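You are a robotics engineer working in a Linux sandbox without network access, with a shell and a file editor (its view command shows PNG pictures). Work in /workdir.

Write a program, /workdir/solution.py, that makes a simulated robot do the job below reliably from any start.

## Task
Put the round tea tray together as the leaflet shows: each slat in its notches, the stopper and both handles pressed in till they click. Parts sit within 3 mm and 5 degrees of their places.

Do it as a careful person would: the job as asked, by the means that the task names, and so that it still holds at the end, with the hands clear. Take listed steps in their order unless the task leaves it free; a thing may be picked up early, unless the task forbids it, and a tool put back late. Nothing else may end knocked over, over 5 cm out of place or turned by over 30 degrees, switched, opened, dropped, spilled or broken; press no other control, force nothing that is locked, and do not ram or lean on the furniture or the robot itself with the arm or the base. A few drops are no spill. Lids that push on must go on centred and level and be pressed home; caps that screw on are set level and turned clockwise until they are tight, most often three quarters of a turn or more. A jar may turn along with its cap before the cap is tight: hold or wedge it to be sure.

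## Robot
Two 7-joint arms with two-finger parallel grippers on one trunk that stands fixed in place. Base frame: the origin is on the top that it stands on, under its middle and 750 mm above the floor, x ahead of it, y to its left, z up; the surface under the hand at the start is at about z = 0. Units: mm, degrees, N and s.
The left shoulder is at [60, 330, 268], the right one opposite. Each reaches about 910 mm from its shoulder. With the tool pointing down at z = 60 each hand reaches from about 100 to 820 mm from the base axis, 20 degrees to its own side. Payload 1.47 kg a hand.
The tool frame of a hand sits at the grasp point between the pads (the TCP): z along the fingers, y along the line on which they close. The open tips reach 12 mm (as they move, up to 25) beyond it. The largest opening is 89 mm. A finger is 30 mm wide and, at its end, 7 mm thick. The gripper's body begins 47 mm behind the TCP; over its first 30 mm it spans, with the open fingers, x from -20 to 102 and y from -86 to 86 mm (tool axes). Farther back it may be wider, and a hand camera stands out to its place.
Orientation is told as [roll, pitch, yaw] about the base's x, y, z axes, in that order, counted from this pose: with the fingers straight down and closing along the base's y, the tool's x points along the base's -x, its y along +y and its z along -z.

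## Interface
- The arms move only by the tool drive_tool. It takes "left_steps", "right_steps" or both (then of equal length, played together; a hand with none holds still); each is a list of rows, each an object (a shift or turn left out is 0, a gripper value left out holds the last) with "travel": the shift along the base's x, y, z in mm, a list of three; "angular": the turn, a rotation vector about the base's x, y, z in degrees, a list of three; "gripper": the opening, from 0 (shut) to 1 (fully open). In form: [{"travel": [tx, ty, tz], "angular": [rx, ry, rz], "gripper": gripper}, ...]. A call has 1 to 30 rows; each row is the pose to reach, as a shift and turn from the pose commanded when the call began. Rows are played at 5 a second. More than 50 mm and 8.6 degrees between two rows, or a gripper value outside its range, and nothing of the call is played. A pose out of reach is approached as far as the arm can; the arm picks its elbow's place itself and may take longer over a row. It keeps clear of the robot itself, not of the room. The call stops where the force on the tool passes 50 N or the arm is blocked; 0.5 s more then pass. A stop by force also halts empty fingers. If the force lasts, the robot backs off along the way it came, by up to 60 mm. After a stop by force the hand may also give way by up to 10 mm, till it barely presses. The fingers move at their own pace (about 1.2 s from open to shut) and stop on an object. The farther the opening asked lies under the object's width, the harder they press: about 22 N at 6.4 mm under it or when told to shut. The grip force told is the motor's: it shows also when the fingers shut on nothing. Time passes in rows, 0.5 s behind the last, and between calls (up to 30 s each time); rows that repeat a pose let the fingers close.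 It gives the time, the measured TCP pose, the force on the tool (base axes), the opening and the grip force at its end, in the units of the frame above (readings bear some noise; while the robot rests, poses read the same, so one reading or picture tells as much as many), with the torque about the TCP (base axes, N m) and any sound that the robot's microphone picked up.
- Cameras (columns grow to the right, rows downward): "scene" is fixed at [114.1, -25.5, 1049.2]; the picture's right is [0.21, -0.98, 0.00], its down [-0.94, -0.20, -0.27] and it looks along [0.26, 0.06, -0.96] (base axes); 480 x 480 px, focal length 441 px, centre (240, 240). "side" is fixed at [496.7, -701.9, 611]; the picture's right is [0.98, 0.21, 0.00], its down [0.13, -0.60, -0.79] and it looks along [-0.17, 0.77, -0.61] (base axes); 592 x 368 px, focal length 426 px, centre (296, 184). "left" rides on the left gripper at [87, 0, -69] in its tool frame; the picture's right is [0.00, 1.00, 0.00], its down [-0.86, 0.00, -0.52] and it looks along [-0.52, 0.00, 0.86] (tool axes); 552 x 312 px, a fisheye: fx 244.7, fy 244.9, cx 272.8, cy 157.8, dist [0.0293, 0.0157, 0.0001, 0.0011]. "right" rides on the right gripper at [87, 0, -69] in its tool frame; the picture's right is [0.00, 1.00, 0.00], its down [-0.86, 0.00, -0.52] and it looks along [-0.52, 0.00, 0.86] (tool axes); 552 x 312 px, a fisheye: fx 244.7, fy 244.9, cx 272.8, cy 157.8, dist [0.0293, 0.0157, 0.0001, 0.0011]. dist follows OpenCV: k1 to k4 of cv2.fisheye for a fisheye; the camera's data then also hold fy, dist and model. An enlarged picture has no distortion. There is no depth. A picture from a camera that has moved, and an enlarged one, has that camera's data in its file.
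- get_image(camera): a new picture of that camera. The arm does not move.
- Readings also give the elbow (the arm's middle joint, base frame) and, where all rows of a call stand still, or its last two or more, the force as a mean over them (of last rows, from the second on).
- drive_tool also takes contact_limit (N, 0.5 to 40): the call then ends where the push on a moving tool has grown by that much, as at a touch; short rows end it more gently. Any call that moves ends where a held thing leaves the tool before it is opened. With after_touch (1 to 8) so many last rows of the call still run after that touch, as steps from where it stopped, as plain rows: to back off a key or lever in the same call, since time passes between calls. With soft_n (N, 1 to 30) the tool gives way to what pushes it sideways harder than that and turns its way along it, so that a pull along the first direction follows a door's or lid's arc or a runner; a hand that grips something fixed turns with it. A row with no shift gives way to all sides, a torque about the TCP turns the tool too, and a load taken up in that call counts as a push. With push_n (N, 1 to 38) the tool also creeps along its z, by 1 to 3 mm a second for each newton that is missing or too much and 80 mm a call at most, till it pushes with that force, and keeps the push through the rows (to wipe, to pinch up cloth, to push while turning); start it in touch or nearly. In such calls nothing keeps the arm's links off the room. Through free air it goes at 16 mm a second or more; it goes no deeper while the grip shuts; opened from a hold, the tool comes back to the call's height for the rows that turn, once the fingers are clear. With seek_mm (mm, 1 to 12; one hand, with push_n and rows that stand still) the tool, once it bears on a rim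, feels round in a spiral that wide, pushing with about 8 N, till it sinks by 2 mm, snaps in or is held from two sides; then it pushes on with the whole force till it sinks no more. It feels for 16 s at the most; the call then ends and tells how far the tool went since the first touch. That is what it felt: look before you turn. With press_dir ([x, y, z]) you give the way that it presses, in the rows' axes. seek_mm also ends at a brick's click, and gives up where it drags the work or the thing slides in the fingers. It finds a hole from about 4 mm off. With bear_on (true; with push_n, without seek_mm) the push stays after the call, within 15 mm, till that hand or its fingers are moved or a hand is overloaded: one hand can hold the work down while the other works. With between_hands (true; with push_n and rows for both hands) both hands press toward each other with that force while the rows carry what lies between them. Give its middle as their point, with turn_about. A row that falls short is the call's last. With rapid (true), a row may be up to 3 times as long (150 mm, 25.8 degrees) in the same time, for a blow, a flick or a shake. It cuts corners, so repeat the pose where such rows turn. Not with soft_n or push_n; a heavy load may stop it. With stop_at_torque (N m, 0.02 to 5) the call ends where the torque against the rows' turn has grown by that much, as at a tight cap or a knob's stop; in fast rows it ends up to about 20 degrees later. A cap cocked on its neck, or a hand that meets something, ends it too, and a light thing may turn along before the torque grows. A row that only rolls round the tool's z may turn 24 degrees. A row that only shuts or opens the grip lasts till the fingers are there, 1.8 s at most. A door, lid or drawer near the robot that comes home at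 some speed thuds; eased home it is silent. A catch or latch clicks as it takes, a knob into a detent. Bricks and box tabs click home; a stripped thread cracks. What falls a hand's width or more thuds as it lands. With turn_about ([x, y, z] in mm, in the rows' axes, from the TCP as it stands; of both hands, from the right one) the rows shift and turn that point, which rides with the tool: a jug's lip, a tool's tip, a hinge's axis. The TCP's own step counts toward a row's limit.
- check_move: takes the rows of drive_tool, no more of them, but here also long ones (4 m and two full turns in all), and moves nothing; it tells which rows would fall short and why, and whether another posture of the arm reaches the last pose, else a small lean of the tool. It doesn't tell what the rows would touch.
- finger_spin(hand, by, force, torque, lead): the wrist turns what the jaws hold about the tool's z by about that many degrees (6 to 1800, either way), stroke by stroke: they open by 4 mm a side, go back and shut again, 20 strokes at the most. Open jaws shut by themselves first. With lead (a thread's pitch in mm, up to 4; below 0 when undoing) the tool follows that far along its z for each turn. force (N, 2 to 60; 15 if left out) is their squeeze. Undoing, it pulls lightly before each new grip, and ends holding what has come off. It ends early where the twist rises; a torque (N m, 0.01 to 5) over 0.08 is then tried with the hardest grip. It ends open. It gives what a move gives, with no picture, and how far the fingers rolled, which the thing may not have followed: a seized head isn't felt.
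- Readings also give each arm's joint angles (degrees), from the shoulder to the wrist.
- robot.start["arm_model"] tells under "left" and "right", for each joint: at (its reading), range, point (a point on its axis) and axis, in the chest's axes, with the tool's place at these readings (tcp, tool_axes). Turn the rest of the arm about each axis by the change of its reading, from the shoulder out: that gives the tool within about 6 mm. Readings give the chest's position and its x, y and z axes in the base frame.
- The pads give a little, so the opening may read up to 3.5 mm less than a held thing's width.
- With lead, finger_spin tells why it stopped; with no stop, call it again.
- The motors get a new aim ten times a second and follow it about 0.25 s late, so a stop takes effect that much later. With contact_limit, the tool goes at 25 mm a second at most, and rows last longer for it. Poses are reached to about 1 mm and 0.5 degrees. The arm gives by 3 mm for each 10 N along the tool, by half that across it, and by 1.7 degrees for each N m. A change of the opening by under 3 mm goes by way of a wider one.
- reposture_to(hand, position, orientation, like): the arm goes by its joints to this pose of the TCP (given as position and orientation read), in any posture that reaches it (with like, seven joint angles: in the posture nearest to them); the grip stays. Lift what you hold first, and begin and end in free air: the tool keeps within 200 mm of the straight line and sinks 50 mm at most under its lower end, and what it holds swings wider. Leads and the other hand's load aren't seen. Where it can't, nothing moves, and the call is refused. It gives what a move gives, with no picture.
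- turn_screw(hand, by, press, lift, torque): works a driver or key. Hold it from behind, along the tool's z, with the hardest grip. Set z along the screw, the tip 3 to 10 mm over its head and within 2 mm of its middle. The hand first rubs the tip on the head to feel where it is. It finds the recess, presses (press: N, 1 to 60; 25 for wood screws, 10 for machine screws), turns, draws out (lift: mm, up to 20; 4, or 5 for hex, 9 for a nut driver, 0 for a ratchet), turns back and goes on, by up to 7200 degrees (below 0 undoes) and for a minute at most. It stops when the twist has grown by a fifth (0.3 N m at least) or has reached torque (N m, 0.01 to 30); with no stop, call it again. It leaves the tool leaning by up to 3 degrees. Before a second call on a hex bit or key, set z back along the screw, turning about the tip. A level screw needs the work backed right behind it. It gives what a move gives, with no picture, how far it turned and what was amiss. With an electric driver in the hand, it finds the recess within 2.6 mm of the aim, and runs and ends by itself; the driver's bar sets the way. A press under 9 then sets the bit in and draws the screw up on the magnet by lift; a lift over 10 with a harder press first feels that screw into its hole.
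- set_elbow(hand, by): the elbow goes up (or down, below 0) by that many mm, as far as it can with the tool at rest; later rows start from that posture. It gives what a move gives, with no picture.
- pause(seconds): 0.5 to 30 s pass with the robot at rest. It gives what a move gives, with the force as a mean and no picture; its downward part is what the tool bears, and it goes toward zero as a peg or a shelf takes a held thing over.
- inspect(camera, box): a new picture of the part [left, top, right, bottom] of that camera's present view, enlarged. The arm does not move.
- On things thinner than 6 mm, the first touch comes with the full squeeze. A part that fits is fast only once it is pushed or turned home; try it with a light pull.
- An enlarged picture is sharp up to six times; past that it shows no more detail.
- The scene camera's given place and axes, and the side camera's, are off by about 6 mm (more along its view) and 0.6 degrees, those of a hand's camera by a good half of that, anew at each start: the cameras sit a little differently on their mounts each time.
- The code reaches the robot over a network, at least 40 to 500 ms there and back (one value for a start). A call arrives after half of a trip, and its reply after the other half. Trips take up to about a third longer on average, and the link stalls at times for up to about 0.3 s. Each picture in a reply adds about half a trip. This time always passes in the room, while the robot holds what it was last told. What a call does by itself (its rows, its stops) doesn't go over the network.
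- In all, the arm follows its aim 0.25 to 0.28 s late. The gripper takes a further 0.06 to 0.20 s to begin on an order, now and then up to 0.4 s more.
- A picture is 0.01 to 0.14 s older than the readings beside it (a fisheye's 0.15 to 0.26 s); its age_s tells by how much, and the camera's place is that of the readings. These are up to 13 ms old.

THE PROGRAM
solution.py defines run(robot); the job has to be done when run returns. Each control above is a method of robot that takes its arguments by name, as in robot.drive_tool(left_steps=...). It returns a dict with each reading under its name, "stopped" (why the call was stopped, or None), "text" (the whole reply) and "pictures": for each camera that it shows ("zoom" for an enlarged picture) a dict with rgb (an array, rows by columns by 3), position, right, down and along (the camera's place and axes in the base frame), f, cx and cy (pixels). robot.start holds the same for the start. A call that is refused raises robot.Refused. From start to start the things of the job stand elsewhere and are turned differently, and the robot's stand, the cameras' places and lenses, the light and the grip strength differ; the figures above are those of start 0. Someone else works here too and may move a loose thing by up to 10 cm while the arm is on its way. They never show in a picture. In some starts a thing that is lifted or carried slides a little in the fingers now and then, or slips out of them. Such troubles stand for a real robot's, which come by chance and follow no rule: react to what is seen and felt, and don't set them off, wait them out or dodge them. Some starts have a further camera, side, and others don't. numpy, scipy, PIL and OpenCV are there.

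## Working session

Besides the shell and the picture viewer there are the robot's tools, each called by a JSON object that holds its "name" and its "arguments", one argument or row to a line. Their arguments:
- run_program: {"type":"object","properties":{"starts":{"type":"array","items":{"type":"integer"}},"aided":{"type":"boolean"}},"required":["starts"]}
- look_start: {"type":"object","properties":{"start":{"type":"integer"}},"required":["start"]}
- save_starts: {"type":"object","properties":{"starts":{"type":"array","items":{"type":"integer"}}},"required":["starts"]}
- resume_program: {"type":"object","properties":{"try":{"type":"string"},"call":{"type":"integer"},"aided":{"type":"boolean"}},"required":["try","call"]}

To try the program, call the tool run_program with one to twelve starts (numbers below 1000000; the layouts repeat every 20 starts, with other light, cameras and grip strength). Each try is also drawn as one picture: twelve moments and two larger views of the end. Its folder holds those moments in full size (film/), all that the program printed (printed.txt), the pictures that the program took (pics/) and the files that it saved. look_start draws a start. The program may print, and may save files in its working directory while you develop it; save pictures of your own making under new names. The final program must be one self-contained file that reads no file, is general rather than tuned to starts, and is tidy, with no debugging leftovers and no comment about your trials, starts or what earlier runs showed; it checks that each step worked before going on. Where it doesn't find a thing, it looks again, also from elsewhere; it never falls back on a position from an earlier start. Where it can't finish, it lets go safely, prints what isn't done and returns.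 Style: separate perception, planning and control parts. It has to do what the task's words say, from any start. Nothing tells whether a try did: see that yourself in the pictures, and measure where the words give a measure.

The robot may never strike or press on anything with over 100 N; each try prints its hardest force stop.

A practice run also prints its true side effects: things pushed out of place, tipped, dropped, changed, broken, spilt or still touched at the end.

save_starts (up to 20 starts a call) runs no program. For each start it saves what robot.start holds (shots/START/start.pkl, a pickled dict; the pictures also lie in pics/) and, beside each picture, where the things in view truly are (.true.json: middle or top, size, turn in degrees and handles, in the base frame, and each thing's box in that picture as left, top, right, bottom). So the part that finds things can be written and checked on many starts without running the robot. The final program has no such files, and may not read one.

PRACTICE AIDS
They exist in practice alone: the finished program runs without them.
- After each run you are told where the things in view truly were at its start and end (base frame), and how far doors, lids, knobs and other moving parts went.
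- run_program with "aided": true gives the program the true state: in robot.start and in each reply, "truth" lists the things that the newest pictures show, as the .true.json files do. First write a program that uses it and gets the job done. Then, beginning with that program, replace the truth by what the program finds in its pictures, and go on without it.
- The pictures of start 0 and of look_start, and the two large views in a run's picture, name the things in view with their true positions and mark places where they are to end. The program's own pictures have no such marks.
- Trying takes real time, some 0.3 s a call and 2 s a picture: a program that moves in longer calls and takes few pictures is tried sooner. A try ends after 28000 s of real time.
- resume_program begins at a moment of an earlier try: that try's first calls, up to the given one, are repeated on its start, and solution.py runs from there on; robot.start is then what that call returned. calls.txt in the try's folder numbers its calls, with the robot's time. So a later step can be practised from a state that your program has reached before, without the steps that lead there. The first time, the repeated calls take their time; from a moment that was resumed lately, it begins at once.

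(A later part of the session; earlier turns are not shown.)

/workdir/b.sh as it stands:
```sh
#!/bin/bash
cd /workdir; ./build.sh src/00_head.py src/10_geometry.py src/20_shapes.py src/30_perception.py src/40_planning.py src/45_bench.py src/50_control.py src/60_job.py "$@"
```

```bash
cd /workdir && cat src/00_head.py src/10_geometry.py src/20_shapes.py
```

```text
"""Puts the round tea tray together in the leaflet's order.

The hand cameras survey the table, are calibrated on the tub and then measure
each part before it is gripped, in the fingers and after it is fitted. A part
that lies the wrong way up is passed from one hand to the other.

Sections: geometry, shapes, perception, planning, control, the job.
"""
import itertools
import re
from collections import Counter
from contextlib import suppress
from dataclasses import dataclass
from functools import lru_cache, partial

import cv2
import numpy as np
from scipy import ndimage
from scipy.optimize import linear_sum_assignment
from scipy.spatial import ConvexHull, cKDTree
from scipy.spatial.transform import Rotation
# ======================================================================
# Geometry: poses are 4 x 4 matrices, lengths mm, angles degrees
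# ======================================================================

X, Y, Z = np.eye(3)
TOOL_DOWN = np.diag([-1.0, 1.0, -1.0])


def unit(v):
    v = np.asarray(v, float)
    return v / np.maximum(np.linalg.norm(v, axis=-1, keepdims=True), 1e-9)


def rot(vector):
    """Rotation matrix of a rotation vector in degrees."""
    return Rotation.from_rotvec(np.asarray(vector, float), degrees=True).as_matrix()


def rotvec(matrix):
    return Rotation.from_matrix(matrix).as_rotvec(degrees=True)


def pose(position=(0, 0, 0), rotation=None):
    T = np.eye(4)
    T[:3, 3] = position
    if rotation is not None:
        T[:3, :3] = rotation
    return T


def spin(vector):
    return pose(rotation=rot(vector))


def inv(T):
    return pose(-T[:3, :3].T @ T[:3, 3], T[:3, :3].T)


def apply(T, points):
    return np.asarray(points, float) @ T[:3, :3].T + T[:3, 3]


def shifted(T, shift):
    return pose(shift) @ T


def nudged(T, step):
    """T moved in its own frame by three shifts and a rotation vector."""
    return T @ pose(step[:3], rot(step[3:]))


def swung(T, point, turn):
    """T turned about a point."""
    return pose(point) @ spin(turn) @ pose(-point) @ T


def blend(A, B, share):
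    """The pose that share of the straight way from A to B."""
    turn = rotvec(B[:3, :3] @ A[:3, :3].T)
    return pose(A[:3, 3] + share * (B[:3, 3] - A[:3, 3]), rot(share * turn) @ A[:3, :3])


def gap(A, B):
    """Distance and angle between two poses."""
    return np.linalg.norm(A[:3, 3] - B[:3, 3]), np.linalg.norm(rotvec(A[:3, :3].T @ B[:3, :3]))


def angle_between(a, b):
    return np.degrees(np.arccos(np.clip(unit(a) @ unit(b), -1, 1)))


def heading(v):
    return np.degrees(np.arctan2(v[1], v[0]))


def roll_pitch_yaw(R):
    yaw = heading(R[:, 0])
    R = rot(-yaw * Z) @ R
    return [float(angle) for angle in (heading((R[1, 1], -R[1, 2])), heading((R[0, 0], -R[2, 0])), yaw)]


def frame_from(x=None, y=None, z=None):
    """Rotation with two given axes; z, or else x, is kept exactly."""
    if z is not None:
        z = unit(z)
        y = unit(np.cross(z, x if x is not None else np.cross(y, z)))
        return np.column_stack([np.cross(y, z), y, z])
    x = unit(x)
    z = unit(np.cross(x, y))
    return np.column_stack([x, np.cross(z, x), z])


def tool_rotation(yaw, pitch=0.0):
    """Fingers down, turned by yaw; a positive pitch points the hand camera more steeply down."""
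    return rot(yaw * Z) @ rot(pitch * Y) @ TOOL_DOWN


def ring(radius, z, count, centre=(0, 0)):
    t = np.linspace(0, 2 * np.pi, count, endpoint=False)
    return np.column_stack([centre[0] + radius * np.cos(t), centre[1] + radius * np.sin(t), np.full(count, float(z))])


class Boxes:
    """Boxes along the axes of one frame, each given as (x0, x1, y0, y1, z0, z1)."""

    def __init__(self, limits, T=None):
        self.limits = np.asarray(limits, float).reshape(-1, 3, 2)
        self.low, self.high = self.limits.min(2), self.limits.max(2)
        self.T = np.eye(4) if T is None else T

    def at(self, T):
        return Boxes(self.limits, T)

    def distance(self, points):
        """Signed distance of each point from the nearest box."""
        p = apply(inv(self.T), points)[:, None]
        out = np.maximum(self.low - p, p - self.high)
        return (np.linalg.norm(np.maximum(out, 0), axis=2) + np.minimum(out.max(2), 0)).min(1)

    def hides(self, points, eye, margin=0.0):
        """Which points a box covers as seen from eye."""
        back = inv(self.T)
        origin = apply(back, eye)
        ray = (apply(back, points) - origin)[:, None] + 1e-9
        a, b = (self.low - margin - origin) / ray, (self.high + margin - origin) / ray
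        enter, leave = np.minimum(a, b).max(2), np.maximum(a, b).min(2)
        return ((enter < leave) & (enter < 1) & (enter > 0)).any(1)

    def corners(self):
        pick = np.array(list(itertools.product((0, 1), repeat=3)), bool)
        return apply(self.T, np.where(pick[None], self.high[:, None], self.low[:, None]))

    def surface(self, step):
        """Points on the boxes' faces."""
        clouds = []
        for low, high in zip(self.low, self.high):
            lines = [np.linspace(a, b, int(np.ceil((b - a) / step)) + 1) for a, b in zip(low, high)]
            p = np.stack(np.meshgrid(*lines, indexing="ij"), -1).reshape(-1, 3)
            clouds.append(p[((p == low) | (p == high)).any(1)])
        return apply(self.T, np.vstack(clouds))
# ======================================================================
# Shapes: the gripper, the tub and the parts, with the ways to hold them
# ======================================================================

FULL_OPENING = 89.0
HALF_FINGER = 15.5
CAMERA_MOUNT = pose((86.7, 0, -69.2), frame_from(x=Y, z=(-0.5177, 0, 0.8556)))


def tip_reach(opening):
    """How far the finger tips stand beyond the TCP."""
    return np.sqrt(55.0 ** 2 - (opening / 2 - 9) ** 2) - 30.2


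def gripper_boxes(opening):
    """The gripper in its tool frame; the first four boxes are the fingers."""
    y, tip, x = opening / 2, tip_reach(opening), HALF_FINGER
    fingers = [(-x, x, s * y, s * (y + 7), tip - 40, tip) for s in (1, -1)]
    fingers += [(-9, 9, s * (y + 7), s * (y + 13.5), tip - 40, tip - 10.5) for s in (1, -1)]
    linkage = [(-x, x, s * max(y - 8, 0), s * (y + 19), tip - 56, tip - 38) for s in (1, -1)]
    linkage += [(-x, x, -52 - 0.38 * opening, 52 + 0.38 * opening, -85, tip - 54)]
    body = [(-22, 30, -52, 52, -80, -46), (-38, 38, -52, 52, -175, -78), (-57, -33, -16, 16, -119, -80),
            (70, 110, -14, 14, -98, -62), (30, 85, -14, 14, -125, -80), (-38, 38, -38, 38, -250, -175)]
    return Boxes(fingers + linkage + body)


@lru_cache(maxsize=64)
def gripper_skin(opening):
    """Points on the gripper, dense on the fingers."""
    limits = gripper_boxes(opening).limits
    return np.vstack([Boxes(limits[:4]).surface(4), Boxes(limits[4:7]).surface(12), Boxes(limits[7:]).surface(22)])


def tint(red=0.0, yellow=0.0, light=0.0):
    """Weights on log R, G, B that measure red over green, green over blue, and brightness."""
    return np.array([red, yellow - red, -yellow], np.float32) + np.float32(light / 3)


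LIGHT = tint(light=1)
# A finish is the tint by which it stands out, and the range of its red against its yellow.
PALE, DARK = (tint(0.3, 0.8, 0.18), (-9, 0.055)), (tint(1, -0.2, 0.06), (0.035, 0.6))
BRASS, RED = (tint(0, 0.7, 0.12), (-9, 0.07)), (tint(0.6, -0.2, 0), (0.45, 9))


def block(x0, x1, y0, y1, z0, z1):
    return np.array(list(itertools.product((x0, x1), (y0, y1), (z0, z1))), float)


def turned(*profile, x=0.0):
    """Corners of an upright round piece with the given (radius, height) rings."""
    return np.vstack([ring(radius, z, 24, (x, 0)) for radius, z in profile])


@dataclass(eq=False)
class Grip:
    T: np.ndarray       # the tool in the part's frame
    width: float
    cost: float
    fits: bool          # the part can be fitted in this grip


def grips(point, approach, closing, width, cost=0.0, fits=False, leans=(0, 15, -15, 30, -30)):
    """Grips whose finger tips reach down to point, both ways round and leaning about the closing line."""
    found = []
    for sign, lean in itertools.product((1, -1), leans):
        upright = frame_from(y=sign * np.asarray(closing), z=approach)
        R = upright @ rot(lean * Y)
        low_corner = -np.sign(lean) * HALF_FINGER * R[:, 0]
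        aside = low_corner @ upright[:, 0] * (1 - 0.8 * min(abs(lean) / 30, 1))
        tips = np.asarray(point, float) - low_corner + aside * upright[:, 0]
        found.append(Grip(pose(tips - tip_reach(width) * R[:, 2], R), width, cost + (lean / 20) ** 2, fits))
    return found


class Shape:
    """A part as convex pieces about its middle: x along it, z up when it is fitted."""

    def __init__(self, name, finish, pieces, symmetries, holds):
        self.name, self.kind, self.pieces, self.symmetries = name, name.split()[-1], pieces, symmetries
        self.tint, self.shade = finish
        self.long = self.kind in ("slat", "bearer")
        self.corners = np.vstack(pieces)
        self.size = np.ptp(self.corners, axis=0)
        self.grips = sorted(holds, key=lambda grip: grip.cost)
        self.skin = np.vstack([self._skin(piece) for piece in pieces])
        self.outline = self.skin[np.unique(np.floor(self.skin / 5), axis=0, return_index=True)[1]]

    @staticmethod
    def _skin(piece):
        lines = [np.linspace(a, b, int((b - a) / 1.2) + 2) for a, b in zip(piece.min(0), piece.max(0))]
        grid = np.stack(np.meshgrid(*lines), -1).reshape(-1, 3)
        faces = ConvexHull(piece).equations
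        outside = (grid @ faces[:, :3].T + faces[:, 3]).max(1)
        return grid[(outside < 0.1) & (outside > -1.2)]

    def resembles(self, other):
        return other is self or (self.long and other.long)

    def coloured_like(self, other):
        return min(self.shade[1], other.shade[1]) - max(self.shade[0], other.shade[0]) > 0.1

    def lying_at(self, position, turn):
        """The ways in which the part may rest at a place; turn is the heading of a long part."""
        ways = {"slat": [(turn, 0), (turn, 90)],
                "bearer": [(turn, roll) for roll in (0, 90, -90, 180)],
                "handle": [(yaw, roll) for yaw in range(0, 360, 30) for roll in (0, 90) if roll or yaw < 180],
                "stopper": [(0, 0), (0, 180)] + [(yaw, roll) for yaw in range(0, 360, 45) for roll in (40, 100)]}
        return [pose(position, rot(yaw * Z) @ rot(roll * X)) for yaw, roll in ways[self.kind]]

    def error(self, A, B):
        """Distance and angle between two poses of the part, allowing for its symmetry."""
        if self.kind == "stopper":
            return gap(A, B)[0], angle_between(A[:3, 2], B[:3, 2])
        return min((gap(A @ S, B) for S in self.symmetries), key=lambda pair: pair[1])


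HALF_TURN = [pose(), spin(180 * Z)]
NOTCH_PITCH = 23.0


def slat(name, finish, length):
    profile = (5.8, -7), (6.5, -6.3), (6.5, 6.3), (5.8, 7)
    pieces = [np.vstack([turned(*profile, x=s * (length / 2 - 6.5)) for s in (1, -1)])]
    holds = []
    for x, s in itertools.product((0, 15, -15, 35, -35, 50, -50), (1, -1)):
        if abs(x) < length / 2 - 5:
            holds += grips((x, 0, 0), -s * Z, Y, 13, (x / 20) ** 2, fits=True)
            holds += grips((x, -s, 0), -s * Y, Z, 14, abs(abs(x) - 40) / 8)
    return Shape(name, finish, pieces, HALF_TURN + [spin(180 * X), spin(180 * Y)], holds)


def bearer():
    pieces = [block(-79, 79, -4, 4, -12, 6)]
    for middle in NOTCH_PITCH * np.arange(-3.5, 4):
        a, b = np.clip([middle - 4.6, middle + 4.6], -79, 79)
        top = np.where(np.abs([a, b]) < 79, [a + 1.5, b - 1.5], [a, b])
        pieces.append(np.vstack([block(a, b, -4, 4, 5, 10.5), block(*top, -4, 4, 11, 12)]))
    holds = []
    for x in (0, 15, -15, 28, -28):
        holds += grips((x, 0, -2), -Z, Y, 8, (x / 20) ** 2, fits=True)
    for x, s in itertools.product((23, -23, 46, -46, 68, -68), (1, -1)):
        holds += grips((x, -2 * s, 0), -s * Y, Z, 24, abs(abs(x) - 46) / 15, leans=(0, 10, -10))
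        holds += grips((x, 0, 2 * s), s * Z, Y, 8, abs(abs(x) - 46) / 15)
    return Shape("bearer", PALE, pieces, HALF_TURN, holds)


def handle():
    def section(s, angle):
        out = np.array([s * np.cos(np.radians(angle)), 0, np.sin(np.radians(angle))])
        return np.array([s * 11, 0, 7.5]) + 10 * out + ring(4, 0, 16)[:, :2] @ np.array([out, Y])

    pieces = [np.vstack([section(1, 90), section(-1, 90)])]
    for s in (1, -1):
        pieces += [np.vstack([section(s, a), section(s, a + 22.5)]) for a in np.arange(0, 90, 22.5)]
        pieces += [turned((r, z0), (r, z1), x=21 * s) for r, z0, z1 in ((4, -12, 7.5), (5.5, -14.5, -11.5), (3, -21.5, -14))]
    holds = []
    for s in (1, -1):
        holds += grips((8 * s, 0, 0), -Z, Y, 8, fits=True, leans=(0, 15, -15, 30, -30, 40, -40))
        holds += grips((5 * s, 0, 0), -Z, Y, 8, 0.3, fits=True, leans=(0, 15, -15))
        holds += grips((17 * s, 0, 0), -Z, Y, 8, 2.5, fits=True, leans=(0, 15, -15, 30, -30, 36, -36))
        holds += grips((24 * s, 0, 0), -Z, Y, 8, 4)
        holds += grips((0, -4 * s, 5), -s * Y, X, 50, leans=(0, 20, -20))
        holds += grips((0, -4 * s, 8), -s * Y, X, 50, 0.5, leans=(0, 10, -10))
        holds += grips((0, -4.5 * s, -14), -s * Y, X, 53, 2, leans=(0, 10, -10))
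        holds += grips((0, -3.8 * s, 17.5), -s * Y, Z, 8, 3, leans=(22, -22, 30, -30, 40, -40))
    holds += grips((0, 0, -6), -Z, X, 50, 5, fits=True)
    return Shape("handle", BRASS, pieces, HALF_TURN, holds)


def stopper():
    pieces = [turned((3.8, -11), (4.6, -10.2), (4.6, -4)), turned((9.5, -5), (9.5, -2)), turned((7, -3), (7, 9.5), (5.8, 11))]
    turns = [spin(angle * Z) for angle in range(0, 360, 30)]
    holds = grips((0, 0, -0.5), -Z, Y, 14, fits=True, leans=(0, 15, 22, 30, 37, 44))
    holds += grips((0, 0, 3.5), -Z, Y, 14, 1, fits=True, leans=(0, 20))
    holds += grips((0, 0, -1), Z, Y, 19, leans=(0, 20)) + grips((9, 0, -1), Z, Y, 19, 1.5, leans=(0,))
    holds += grips((0, 0, -6), Z, Y, 9, 1, leans=(0,))
    for grip, swing in itertools.product(grips((-5, 0, -15), -X, Y, 19, leans=(0,)), (0, 9, 16)):
        holds.append(Grip(swung(grip.T, -3.5 * Z, swing * Y), 19, swing / 20, False))
    holds += grips((-5.5, 0, -3.5), -X, Y, 19, 1, leans=(25, -25, 35, -35, 45, -45))
    holds = [Grip(S @ grip.T, grip.width, grip.cost, grip.fits) for grip in holds for S in turns]
    return Shape("stopper", RED, pieces, turns, holds)


STOPPER, BEARER, HANDLE = stopper(), bearer(), handle()
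SLATS = [slat("longest dark slat", DARK, 168), slat("long pale slat", PALE, 161),
         slat("short dark slat", DARK, 138), slat("short pale slat", PALE, 84)]

# The tub's frame: x along the bearers, y from ear to ear, z up from the table.
TUB_RADIUS, TUB_HEIGHT, TUB_FLOOR = 95.0, 42.0, 10.0
BEARER_Y, HOLE_X, HOLE_Y = 26.3, 21.0, 106.1
BOARD_HEIGHT, CLOTH_HEIGHT = 7.5, 17.0


@dataclass(eq=False)
class Place:
    """Where a part belongs in the tub's frame; it enters its seat depth mm above that."""
    shape: Shape
    T: np.ndarray
    depth: float
    clicks: bool = False


def leaflet():
    """The places in the order in which they are filled."""
    places = [Place(STOPPER, pose((0, 0, TUB_FLOOR + 5)), 6, clicks=True)]
    places += [Place(BEARER, pose((0, s * BEARER_Y, TUB_FLOOR + 12)), 12) for s in (1, -1)]
    for notch in (0, 1, -1, 2, -2, 3, -3):
        places.append(Place(SLATS[abs(notch)], pose((notch * NOTCH_PITCH, 0, TUB_FLOOR + 25), rot(90 * Z)), 6))
    return places + [Place(HANDLE, pose((0, s * HOLE_Y, TUB_HEIGHT + 13.3)), 8, clicks=True) for s in (1, -1)]


def tub_boxes():
    """The tub's outer form, with its ears."""
    body = [(-x, x, -y, y, 0, TUB_HEIGHT) for x, y, _ in ring(TUB_RADIUS + 1, 0, 60)[1:15]]
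    return Boxes(body + [(-32, 32, -115, 115, TUB_HEIGHT - 10, TUB_HEIGHT)])


@lru_cache(maxsize=1)
def tub_skin():
    """Points over the tub's floor, rim and ears."""
    x, y = np.mgrid[-96:96:0.7, -116:116:0.7].reshape(2, -1)
    radius = np.hypot(x, y)
    inside = (radius < TUB_RADIUS) | ((np.abs(x) < 32) & (np.abs(y) < 115.2))
    return np.column_stack([x, y, np.where(radius > 88, TUB_HEIGHT, TUB_FLOOR)])[inside]
```

```bash
cd /workdir && ./b.sh dev/hooks.py && python -c "import ast;ast.parse(open('solution.py').read())" && wc -l solution.py && cp -r src src_028 && cat src/60_job.py
```

```text
2421 solution.py
2421 solution.py
# ======================================================================
# The job
# ======================================================================

ATTEMPTS = 12
# Survey stations on one side: the camera's x and y, and the x on the table at which it looks.
STATIONS = ((430, 130, 400), (470, 330, 500), (400, 330, 290))
STATION_SHIFTS = ((0, 0), (-50, -40), (30, 30))
# Waiting places of a tool, from its shoulder: ahead, outward and up.
WAITING = ((250, 0, 70), (270, 90, 130), (150, 220, 90), (300, 30, 260), (60, 280, 120))
SEATED = 2.8                    # mm above its place from which on a part has entered its seat
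PRESS_FORCES = (8, 8, 12, 18, 26)
SEAT_SIZE, SEAT_ANGLE = (6.0, 4.2, 3.6), 4.2    # how far off a long part may seem in its seat: mm along its axes, degrees


def surroundings(fit, margin=18):
    """Points round a part, for framing it in a picture."""
    return fit.box(margin).corners()[0]


class Team:
    """Both hands at the bench: getting about, and looking."""

    def __init__(self, robot):
        self.link = Link(robot)
        self.hands = [Hand(self.link, "right"), Hand(self.link, "left")]
        self.bench = Bench([hand.arm for hand in self.hands], [hand.q for hand in self.hands])

    def partner(self, hand):
        return self.hands[hand is self.hands[0]]

    def nearest(self, point):
        """Both hands, the one whose shoulder is nearer first."""
        return sorted(self.hands, key=lambda hand: np.linalg.norm(hand.arm.shoulder - point))

    def space(self, hand, alone=False):
        other = self.partner(hand)
        return Space(hand.arm, self.bench.airspace(), hand.opening, hand.load,
                     None if alone else other.arm.obstacle(other.q, other.load))

    def step_aside(self, hand, coming=None):
        """Sends a hand to a waiting place that is clear of the other arm, also in a posture that this is to take."""
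        space, other = self.space(hand), self.partner(hand)
        future = other.arm.obstacle(other.q if coming is None else coming, other.load)
        for room, (ahead, outward, up) in itertools.product((40, 15), WAITING):
            T = pose(hand.arm.shoulder + (ahead, np.sign(hand.arm.shoulder[1]) * outward, up), tool_rotation(180))
            there = gap(T, hand.T)[0] < 10
            q = hand.q if there else space.posture(T, 5)
            if q is not None and hand.arm.room(q, future) > room:
                return None if there else hand.travel(space, q)
        raise Blocked(f"the {hand.side} hand finds no place to wait")

    def go(self, hand, q, alone=True):
        """Takes a hand to a posture, if alone then once the other is out of its way; tells whether it got there."""
        try:
            if alone:
                self.step_aside(self.partner(hand), q)
            hand.travel(self.space(hand), q)
        except Blocked:
            return False
        return True

    def views(self, hand, points, distance, count, taken=(), options=CLOSE_VIEWS, apart=25, alone=True, hidden=None):
        """The pictures taken so far of some points, and more from other directions till there are count;
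        hidden may rule out places of the camera. Beside the other hand, the arm makes no wide swings."""
        space, views, target = self.space(hand, alone), list(taken), points.mean(0)
        shields = [] if alone else [self.partner(hand).boxes]
        for yaw, pitch, farther in options:
            if len(views) >= count:
                break
            T = viewpoint(target, distance * farther, heading(target - hand.arm.shoulder) + 180 + yaw, pitch)
            eye = (T @ CAMERA_MOUNT)[:3, 3]
            if any(angle_between(eye - target, view.T[:3, 3] - target) < apart for view in views) \
                    or self.bench.fixed.clearance(np.linspace(target, eye, 20)[5:]).min() < 0 \
                    or any(shield.hides(points, eye).mean() > 0.3 for shield in shields) or (hidden and hidden(eye)):
                continue
            q = space.posture(T, 10, near=hand.q)
            if q is not None and (alone or np.abs(q - hand.q).max() < 100) and self.go(hand, q, alone):
                views.append(hand.look(points, shields))
        return views

    def survey(self, shift, stereo=False):
        """Pictures of the whole table; with stereo, three at each station from which heights can be told."""
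        stations = []
        for hand, (x, y, ahead) in itertools.product(self.hands, STATIONS):
            outward = np.sign(hand.arm.shoulder[1]) * Y
            R = tool_rotation(180, 31.2 + np.degrees(np.arctan2(ahead - x, 450)))
            T = pose(np.array([x + shift[0], 0, 450]) + (y + shift[1]) * outward - R @ CAMERA_MOUNT[:3, 3], R)
            steps = [shifted(T, -40 * X), shifted(T, -40 * outward)] if stereo else []
            q = self.space(hand, alone=True).posture(T, 5, then=steps)
            if q is not None and self.go(hand, q):
                stations.append([hand.look()])
                for step in steps:
                    hand.line(step, 45)
                    stations[-1].append(hand.look())
        return stations

    def prepare(self):
        """Finds the tub and what stands around it, calibrates both cameras on the tub, and spots the parts."""
        for hand in self.hands:
            q = hand.arm.raised(hand.q, 335)
            if q is not None:
                hand.hop(q)
        for shift in STATION_SHIFTS:
            stations = self.survey(shift, stereo=True)
            self.bench.tub = spot_tub([views[0] for views in stations]) if len(stations) > 3 else None
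            if self.bench.tub is not None:
                break
        else:
            raise Setback("the tub was not found")
        self.bench.take_in(np.vstack([tall_points(views) for views in stations]), margin=14)
        for hand in self.hands:
            self.calibrate(hand)
        self.bench.take_in(np.vstack([tall_points(views) for views in stations]), margin=4)
        overview = [views[0] for views in stations]
        self.bench.clutter, self.bench.greys = clutter_map(overview), grey_things(overview)
        self.bench.loose = spot_parts(overview, [place.shape for place in leaflet()], self.bench.may_hold_parts)
        self.bench.bound()

    def tub_outline(self):
        return apply(self.bench.tub, ring(125, 25, 16))

    def calibrate(self, hand):
        for distance in (270, 310, 250):
            views = self.views(hand, self.tub_outline(), distance, 5, options=ROUND_VIEWS, apart=15)
            fit = measure_tub(self.bench.tub, views, rough=True, calibrate=True)
            if len(views) >= 3 and fit.support > 0.55:
                hand.camera_error, self.bench.tub = fit.mount, fit.T
                return
            self.spot_tub_again()
        raise Setback(f"the {hand.side} camera could not be calibrated")

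    def spot_tub_again(self):
        for shift in STATION_SHIFTS:
            T = spot_tub([views[0] for views in self.survey(shift)])
            if T is not None:
                self.bench.tub = min((T @ S for S in HALF_TURN), key=lambda T: gap(T, self.bench.tub)[1])
                return
        raise Setback("the tub was not found")

    def find_tub(self, hand, count=2, taken=()):
        """Measures the tub anew, seeking it over the whole table if it has gone; returns the pictures."""
        for _ in range(3):
            views = self.views(hand, self.tub_outline(), 250, count, taken, apart=35)
            fit = max((measure_tub(self.bench.tub, views, self.bench.covers(), rough) for rough in (False, True)),
                      key=lambda fit: fit.support)
            if fit.support > 0.5:
                self.bench.tub = fit.T
                return views
            self.spot_tub_again()
            taken = ()
        raise Setback("the tub could not be measured")

    def spot_parts_again(self, missing, shift):
        """Looks on top of the tray for the first of the missing parts, and surveys the table anew for all
        that were not yet measured from close by."""
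        bench, shape = self.bench, missing[0]
        close = self.find_tub(self.hands[0], 3) if bench.fitted else []
        overview = [views[0] for views in self.survey(shift)]
        if overview:
            bench.loose, bench.greys = [fit for fit in bench.loose if fit.measured], grey_things(overview)
            wanted = list((Counter(missing) - Counter(fit.shape for fit in bench.loose)).elements())
            bench.loose += spot_parts(overview, wanted, bench.may_hold_parts, bench.solids())
        for view in close:
            view.shields += [fit.box() for fit in bench.fitted_parts() if fit.shape.coloured_like(shape)]
        if close:
            bench.loose += spot_parts(close, [shape], bench.on_tray, bench.solids(), level=TUB_HEIGHT + 7)

    def close_views(self, fit):
        """Two pictures of a loose part, if possible from where the tub hides little of it."""
        def hidden(eye):
            return any(screen.hides(apply(fit.T, fit.shape.outline), eye).mean() > 0.25 for screen in screens)

        views = []
        for screens, hand in itertools.product((self.bench.screens(fit), []), self.nearest(fit.T[:3, 3])):
            views = self.views(hand, surroundings(fit, 22), 166 + 0.4 * fit.shape.size[0], 2, views, hidden=hidden)
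        return views

    def find_part(self, shape, missing):
        """A closely measured part of a shape, with its pictures; missing lists all shapes not yet fitted."""
        bench, shifts = self.bench, list(STATION_SHIFTS)
        for _ in range(12):
            known = [fit for fit in bench.loose if fit.shape is shape]
            if not known and len(shifts) < len(STATION_SHIFTS):
                known = [fit for fit in bench.loose if not fit.measured and fit.shape.resembles(shape)]
            if not known and not shifts:
                break
            if not known:
                self.spot_parts_again(missing, shifts.pop(0))
                continue
            rough = min(known, key=lambda fit: bench.rank(fit) + abs(fit.shape.size[0] - shape.size[0]) / 50)
            views = self.close_views(rough)
            fit = measure_part(rough, views, bench.covers(rough) + bench.screens(rough), missing, bench.solids())
            bench.loose = [other for other in bench.loose if other is not rough] + [fit] * (fit is not None)
            if fit and fit.shape is shape:
                return fit, views
        for fit in bench.loose:
            fit.measured = False
        raise Lost("it was not found")


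class Fitter(Team):
    """Picks up the parts, passes them between the hands, and fits them."""

    def __init__(self, robot):
        super().__init__(robot)
        self.places = leaflet()

    def missing(self):
        return [place for place in self.places if place not in self.bench.fitted]

    def holder(self):
        return next((hand for hand in self.hands if hand.held), None)

    def pick(self, fit, views, place):
        """Picks up a measured part, and returns the hand that holds it."""
        planner, hands = Planner(self.bench, without=fit), {hand.arm: hand for hand in self.nearest(fit.T[:3, 3])}
        for _ in range(0 if self.bench.hemmed_in(fit) else 5):
            arm, reach = planner.picking(list(hands), fit, place)
            if reach is None:
                break
            hands[arm].open_to(reach.opening)
            if self.go(hands[arm], reach.q) and hands[arm].can_reach(reach.T):
                self.grasp(hands[arm], reach, fit, views, planner)
                return hands[arm]
            self.bench.mishaps.append(reach.T)
        self.drag(fit, planner)
        raise Setback("it lay too close to something to be gripped")

    def touch(self, fit, planner, way=0 * Z):
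        """Sets the shut finger tips of a hand on a part; returns the hand, or None if neither gets there."""
        for hand in self.nearest(fit.T[:3, 3]):
            for reach in itertools.islice(planner.pressings(hand.arm, fit, way), 3):
                hand.open_to(0)
                if self.go(hand, reach.q):
                    hand.feel(shifted(reach.T, 10 * Z), 8, 3) or hand.feel(shifted(reach.T, -5 * Z), 1.2, 3)
                    return hand
        return None

    def slide(self, fit, planner, way):
        """Slides a part a level way under the shut finger tips; tells whether a hand got there."""
        hand = self.touch(fit, planner, way)
        if hand:
            hand.wipe(way)
            hand.line(shifted(hand.aim, 50 * Z), 15)
        return hand is not None

    def drag(self, fit, planner):
        """Drags a part a little toward open ground. If it cannot, the next try heeds fewer obstacles."""
        for way in planner.drags(fit):
            if self.slide(fit, planner, way):
                self.bench.mishaps.append(shifted(fit.T, way))
                self.bench.bumps.clear()
                fit.T = shifted(fit.T, way / 2)
                return
        self.bench.doubt_obstacles(fit)

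    def grasp(self, hand, reach, fit, views, planner):
        """From above a part: makes sure that it is still there, grips it and lifts it."""
        self.bench.mishaps.append(reach.T)
        view, covers = hand.look(surroundings(fit)), self.bench.covers(fit) + self.bench.screens(fit)
        check = fit_part(fit.shape, fit.T, [view], (7, 4, 2.5, 2, 2), freedom=(20, 20, 0.5, 0.5, 0.5, 15), covers=covers)
        if check.support < 0.3 or np.linalg.norm(check.T[:2, 3] - fit.T[:2, 3]) > 3.5:
            raise Setback("it has moved")
        part = fit_part(fit.shape, fit.T, views + [view], (3, 2, 1.5, 1.5), rise=4, covers=covers).on_table()
        T = shifted(reach.T, part[:3, 3] - fit.T[:3, 3])
        if hand.feel(backed(T, 14), 10, 5) or hand.feel(T, 1.5, 3):
            if (T[:3, 3] - hand.T[:3, 3]) @ T[:3, 2] > (2.0 if fit.shape is HANDLE else 3.5):
                self.bench.bumps.append(hand.touched())
                raise Setback("the fingers met something on the way down")
        hand.close_on(fit.shape, reach.grip, T)
        self.bench.loose.remove(fit)
        self.lift(hand, planner.lifting(hand.aim, fit))
        self.bench.mishaps.pop()
        self.bench.bumps.clear()

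    def lift(self, hand, poses):
        """Lifts a part through some poses. One that catches, or stays wedged in something, is let go where it lay."""
        start = hand.aim
        if hand.held.shape.long and poses[0][2, 3] > start[2, 3] + 6:
            hand.feel(shifted(start, 9 * Z), 3, 8, rest=4)
            stuck = hand.burdened() and not self.work_free(hand, start)
        else:
            stuck = False
        stuck = stuck or any(hand.feel(T, 8, 8) for T in poses)
        hand.check_hold()
        if stuck:
            hand.feel(start, 3, 4)
            self.bench.loose.append(hand.part)
            hand.let_go(SPARE_OPENING)
            raise Setback("it is caught on something")

    def work_free(self, hand, start):
        """Levers a wedged part up about each end in turn and waggles it; tells whether it came free."""
        part, size = start @ hand.held.T, hand.held.shape.size
        for end in (1, -1, 1, -1):
            hand.feel(start, 2, 4)
            foot = apply(part, end * size[0] / 2 * X)
            foot[2] = apply(part, hand.held.shape.corners)[:, 2].min()
            tipped = swung(start, foot, 9 * end * np.cross(Z, part[:3, 0]))
            for yaw in (0, 3.5, -3.5, 0):
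                hand.line(swung(tipped, apply(part, end * size[0] / 3 * X), yaw * Z), 1.5)
            hand.feel(shifted(tipped, 8 * Z), 3, 8, rest=4)
            hand.check_hold()
            if not hand.burdened():
                return True
            hand.feel(tipped, 3, 4)
        return False

    def examine(self, hand, views):
        """Measures how a part sits in a hand. The other hand's camera looks too if the part seems to have slid,
        and at a handle, whose pins one camera cannot place well enough."""
        hand.check_hold()
        held, tool, firm = hand.held, hand.T, None
        expected = tool @ held.T
        fit = measure_held(held.shape, expected, tool, held.width, views)
        if len(views) == 1:
            firm = check_held(held.shape, expected, tool, views[0])
            if firm.support < max(0.45, fit.support - 0.1) or gap(firm.T, expected)[0] > 1.8:
                firm = None
            if firm is None or held.shape is HANDLE:
                views = self.views(self.partner(hand), surroundings(hand.part, 14), 210, 3, views, apart=35, alone=False)
                fit = measure_held(held.shape, expected, tool, held.width, views)
        if fit.support > 0.4 and len(views) > 1:
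            held.T = inv(tool) @ fit.T
        elif firm:
            held.T = inv(tool) @ blend(expected, firm.T, 0.6)
        else:
            raise Misheld("it was not made out in the fingers")

    def pass_over(self, giver, place):
        """Passes a part to the other hand, and returns that."""
        taker, held = self.partner(giver), giver.held
        passings = Planner(self.bench).passings(giver.arm, taker.arm, place, held.T, held.width)
        for giving, taking in itertools.islice(passings, 4):
            taker.open_to(taking.opening)
            if self.go(giver, giving.q) and self.go(taker, taking.q, alone=False):
                break
        else:
            raise Misheld("it cannot be fitted from this grip")
        around, grip = surroundings(giver.part), taking.grip
        views = [giver.look(around, [taker.boxes]), taker.look(around, [giver.boxes])]
        if held.shape.kind == "slat":
            upright, rolled = (measure_held(held.shape, giver.part.T @ spin(roll * X), giver.T, held.width, views)
                               for roll in (0, 90))
            if rolled.support > upright.support + 0.1:
                held.roll_over()
        self.examine(giver, views)
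        T = min((giver.part.T @ S @ grip.T for S in held.shape.symmetries), key=lambda T: gap(T, taking.T)[1])
        if gap(T, taking.T)[1] > 20 or not hands_clear(inv(giver.T) @ T, held.width, grip.width, 1.0):
            raise Setback("it sits otherwise in the fingers than planned")
        self.bench.mishaps.append(giving.T)
        if taker.line(backed(T, 50), 15) or taker.feel(backed(T, 14), 10, 4) or taker.feel(T, 2, 3):
            raise Setback("the taking hand met something")
        giver.check_hold()
        taker.close_on(held.shape, grip, T)
        giver.let_go(SPARE_OPENING)
        giver.line(backed(giver.aim, 50), 20)
        taker.check_hold()
        self.bench.mishaps.pop()
        return taker

    def line_up(self, hand, place):
        """Brings a part over its place and measures both there; returns the hand and its tool pose for fitting."""
        for _ in range(6):
            reach = Planner(self.bench).fitting(hand.arm, place, hand.held.T, hand.held.width)
            if reach is None:
                hand = self.pass_over(hand, place)
                continue
            if not self.go(hand, reach.q):
                self.bench.mishaps.append(reach.T)
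                continue
            view = hand.look()
            self.examine(hand, [view])
            tub = measure_tub(self.bench.tub, [view], self.bench.covers() + [hand.part.box()], turn=0.3)
            if tub.support < 0.4 or gap(tub.T, self.bench.tub)[0] > 2.5:
                self.find_tub(hand)
                continue
            self.bench.tub = blend(self.bench.tub, tub.T, 0.6)
            aims = Planner(self.bench).aims(place, hand.held.T, hand.held.width)
            T = min(aims, key=lambda T: gap(T, reach.T)[1], default=None)
            if T is not None and gap(T, reach.T)[1] < 25:
                return hand, T
        raise Misheld("it could not be lined up with its place")

    def lower(self, hand, place, T):
        """Lowers a held part toward tool pose T, with a light push where it rubs; tells whether it is in its seat."""
        def seated():
            hand.check_hold()
            return hand.T[2, 3] - T[2, 3] < SEATED or (place.clicks and self.link.latched)

        for _ in range(3):
            hand.feel(shifted(T, -4 * Z), 1.0, 6)
            if seated():
                return True
            height = hand.T[2, 3]
            hand.line(shifted(hand.aim, -2.5 * Z), 1.0, rest=3)
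            if hand.force[2] > 2.5 or height - hand.T[2, 3] < 1:
                break
        if place.clicks and not seated():
            hand.seek()
        return seated()

    def seat(self, hand, place, T):
        """Brings a held part into its seat. Where it catches, it is tried again to the side to which the edge pushes."""
        hand.line(shifted(T, (hand.T[2, 3] - T[2, 3]) * Z), 15)
        if hand.feel(shifted(T, (place.depth + 4) * Z), 6, 4):
            hand.check_hold()
            raise Setback("it met something above its place")
        aside = np.zeros(3)
        for guess in (X, -X) if place.clicks else (X, -X, Y, -Y, 0 * X):
            if self.lower(hand, place, shifted(T, aside)):
                return
            push = hand.force * (1, 1, 0)
            aside = aside + 1.2 * unit(push) if np.linalg.norm(push) > 1.3 else 1.8 * self.bench.tub[:3, :3] @ guess
            hand.line(shifted(hand.aim, (T[2, 3] + place.depth + 5 - hand.T[2, 3]) * Z), 4)
            hand.line(shifted(T, aside + (place.depth + 2.5) * Z))
        raise Setback("it did not go in")

    def press(self, hand):
        """Presses straight down, harder each time, till a snap fit has clicked. If that pops open, it is eased first."""
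        for force in PRESS_FORCES:
            if self.link.latched:
                return
            if self.link.latched is not None:
                hand.line(shifted(hand.aim, 3 * Z), 1.5)
                self.link.latched, force = None, PRESS_FORCES[0]
            hand.feel(shifted(hand.aim, -(5 + 0.6 * force) * Z), 1.0, force)

    def insert(self, hand, place, T):
        """Seats a part, presses it home if it is to click, lets go, and books it as fitted."""
        if place.clicks:
            self.link.latched = None
        self.seat(hand, place, T)
        if place.clicks:
            self.press(hand)
        elif hand.force[2] > 2.5:
            hand.line(shifted(hand.aim, (hand.T[2, 3] - hand.aim[2, 3]) * Z))
        hand.let_go(LEAST_SPARE if place.shape.kind == "slat" else SPARE_OPENING)
        hand.line(shifted(hand.aim, 35 * Z), 20)
        own = Fit(self.bench.goal(place), place.shape)
        if place.clicks and not self.link.latched:
            self.press_home(own)
            if not self.link.latched:
                self.bench.loose.append(own)
                raise Setback("it did not click")
        self.bench.fitted[place] = inv(self.bench.tub) @ own.T

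    def press_home(self, fit):
        """Presses with shut finger tips on a part that stands in its seat."""
        hand = self.touch(fit, Planner(self.bench))
        if hand:
            self.press(hand)
            hand.line(shifted(hand.aim, 50 * Z), 15)

    def judge(self, place, views):
        """A long part's pose near its place, and whether it sits in its seat there."""
        goal = self.bench.tub @ place.T
        fit = measure_fitted(place.shape, goal, views, self.bench.covers(place))
        offset = np.linalg.norm(apply(inv(goal), fit.T[:3, 3]) / SEAT_SIZE)
        return fit, fit.support > 0.4 and offset < 1 and place.shape.error(fit.T, goal)[1] < SEAT_ANGLE

    def confirm(self, hand, place):
        """Looks at a part that was let go in its place, and books it as it is found: fitted, or loose again."""
        views = self.find_tub(hand, 2, [hand.look()])
        if not place.clicks and not self.verify(place, views, hand):
            raise Setback("it does not sit in its place")

    def verify(self, place, views, hand):
        """Books a part as the pictures, and more of them if in doubt, show it; tells whether it sits in its place."""
        fit, sits = self.judge(place, views)
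        if not sits:
            fit, sits = self.judge(place, self.find_tub(hand, len(views) + 2, views))
        if sits:
            self.bench.fitted[place] = inv(self.bench.tub) @ fit.T
        else:
            self.bench.unbook(place, fit)
        return sits

    def put_down(self, hand):
        """Lays the held part on the table, if possible so that it can then be taken in a grip that serves."""
        held, planner = hand.held, Planner(self.bench)
        place = next(place for place in self.missing() if place.shape is held.shape)
        options = list(planner.restings(hand.arm, held.shape, held.T, held.width))
        handy = (reach for reach in options[:10]
                 if planner.picking(self.bench.arms, Fit(reach.T @ held.T, held.shape), place, any_grip=False)[0])
        for reach in itertools.islice(itertools.chain(handy, options), 6):
            if self.go(hand, reach.q):
                hand.feel(shifted(reach.T, 25 * Z), 5, 3) or hand.feel(shifted(reach.T, -8 * Z), 1.5, 3)
                self.bench.loose.append(hand.part)
                hand.let_go(SPARE_OPENING)
                hand.line(shifted(hand.aim, 50 * Z), 20)
                return

    def withdraw(self):
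        """Draws both hands back into free air."""
        for hand in sorted(self.hands, key=lambda hand: hand.held is not None):
            space = self.space(hand)
            if space.clearances(hand.q).min() < 0:
                if not hand.held:
                    hand.open_to(hand.opening + LEAST_SPARE)
                    hand.feel(backed(hand.aim, 60), 8, 8)
                hand.feel(shifted(hand.aim, max(5 - space.hand_room(hand.aim), 1) * Z), 8, 8)

    def recover(self, setback):
        """Gets ready for a new attempt; a part that is held badly, or will not go in, is laid down."""
        try:
            if isinstance(setback, Dropped):
                self.bench.loose = [fit for fit in self.bench.loose if fit.shape is not setback.shape]
            self.withdraw()
            hand = self.holder()
            if hand:
                hand.check_hold()
                hand.held.setbacks += 1
                if isinstance(setback, Misheld) or hand.held.setbacks > 2:
                    self.put_down(hand)
        except (Dropped, Misheld) as further:
            self.recover(further)
        except Setback:
            self.withdraw()

    def fill(self, place):
        """Fits one part; tells whether that worked."""
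        attempts, shapes = ATTEMPTS, [other.shape for other in self.missing()]
        while attempts > 0 and place not in self.bench.fitted:
            try:
                hand = self.holder() or self.pick(*self.find_part(place.shape, shapes), place)
                hand, T = self.line_up(hand, place)
                self.insert(hand, place, T)
                self.confirm(hand, place)
            except Setback as setback:
                print(f"{place.shape.name}: {setback}")
                attempts -= setback.weight
                self.recover(setback)
        return place in self.bench.fitted

    def review(self):
        """Looks over the tray. Slats that are out of their seats, and handles after a pop, are booked as loose."""
        hand = self.hands[0]
        views = self.find_tub(hand, 3)
        for place in list(self.bench.fitted):
            if place.shape.kind == "slat":
                self.verify(place, views, hand)
            elif place.shape is HANDLE and not self.link.latched:
                self.bench.unbook(place, Fit(self.bench.goal(place), HANDLE))

    def true_up(self, limit):
        """Slides the slat that lies farthest off its place back there, if that is over limit mm; tells whether it did."""
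        slat, way = self.bench.stray_slat()
        slat.T = shifted(slat.T, 2 * Z)
        return np.linalg.norm(way) > limit and self.slide(slat, Planner(self.bench), way)

    def assemble(self, places, limit):
        """Fills places in their order till a review finds the parts seated and the slats true; tells whether it did."""
        for rounds_left in range(4, -1, -1):
            if not all(self.fill(place) for place in self.missing() if place in places):
                return False
            self.review()
            if not set(self.missing()) & set(places) and not (rounds_left and self.true_up(limit)):
                return True
        return False

    def finish(self):
        """Lays down what is still held, and takes both hands away from the table."""
        self.recover(Misheld())
        for hand in self.hands:
            with suppress(Setback):
                self.step_aside(hand)


def run(robot):
    fitter = Fitter(robot)
    try:
        fitter.prepare()
        if fitter.assemble([place for place in fitter.places if place.shape is not HANDLE], limit=2.0):
            fitter.assemble(fitter.places, limit=2.6)
    except (Setback, ValueError, cv2.error) as error:
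        print(f"Stopped: {error}")
    finally:
        fitter.finish()
    missing = [place.shape.name for place in fitter.missing()]
    if missing:
        print(f"Not fitted: {', '.join(missing)}")
    elif np.linalg.norm(fitter.bench.stray_slat()[1]) > 3:
        print("All parts are fitted, but a slat seems to lie over 3 mm off its place.")
    else:
        print("The tray is put together.")
```

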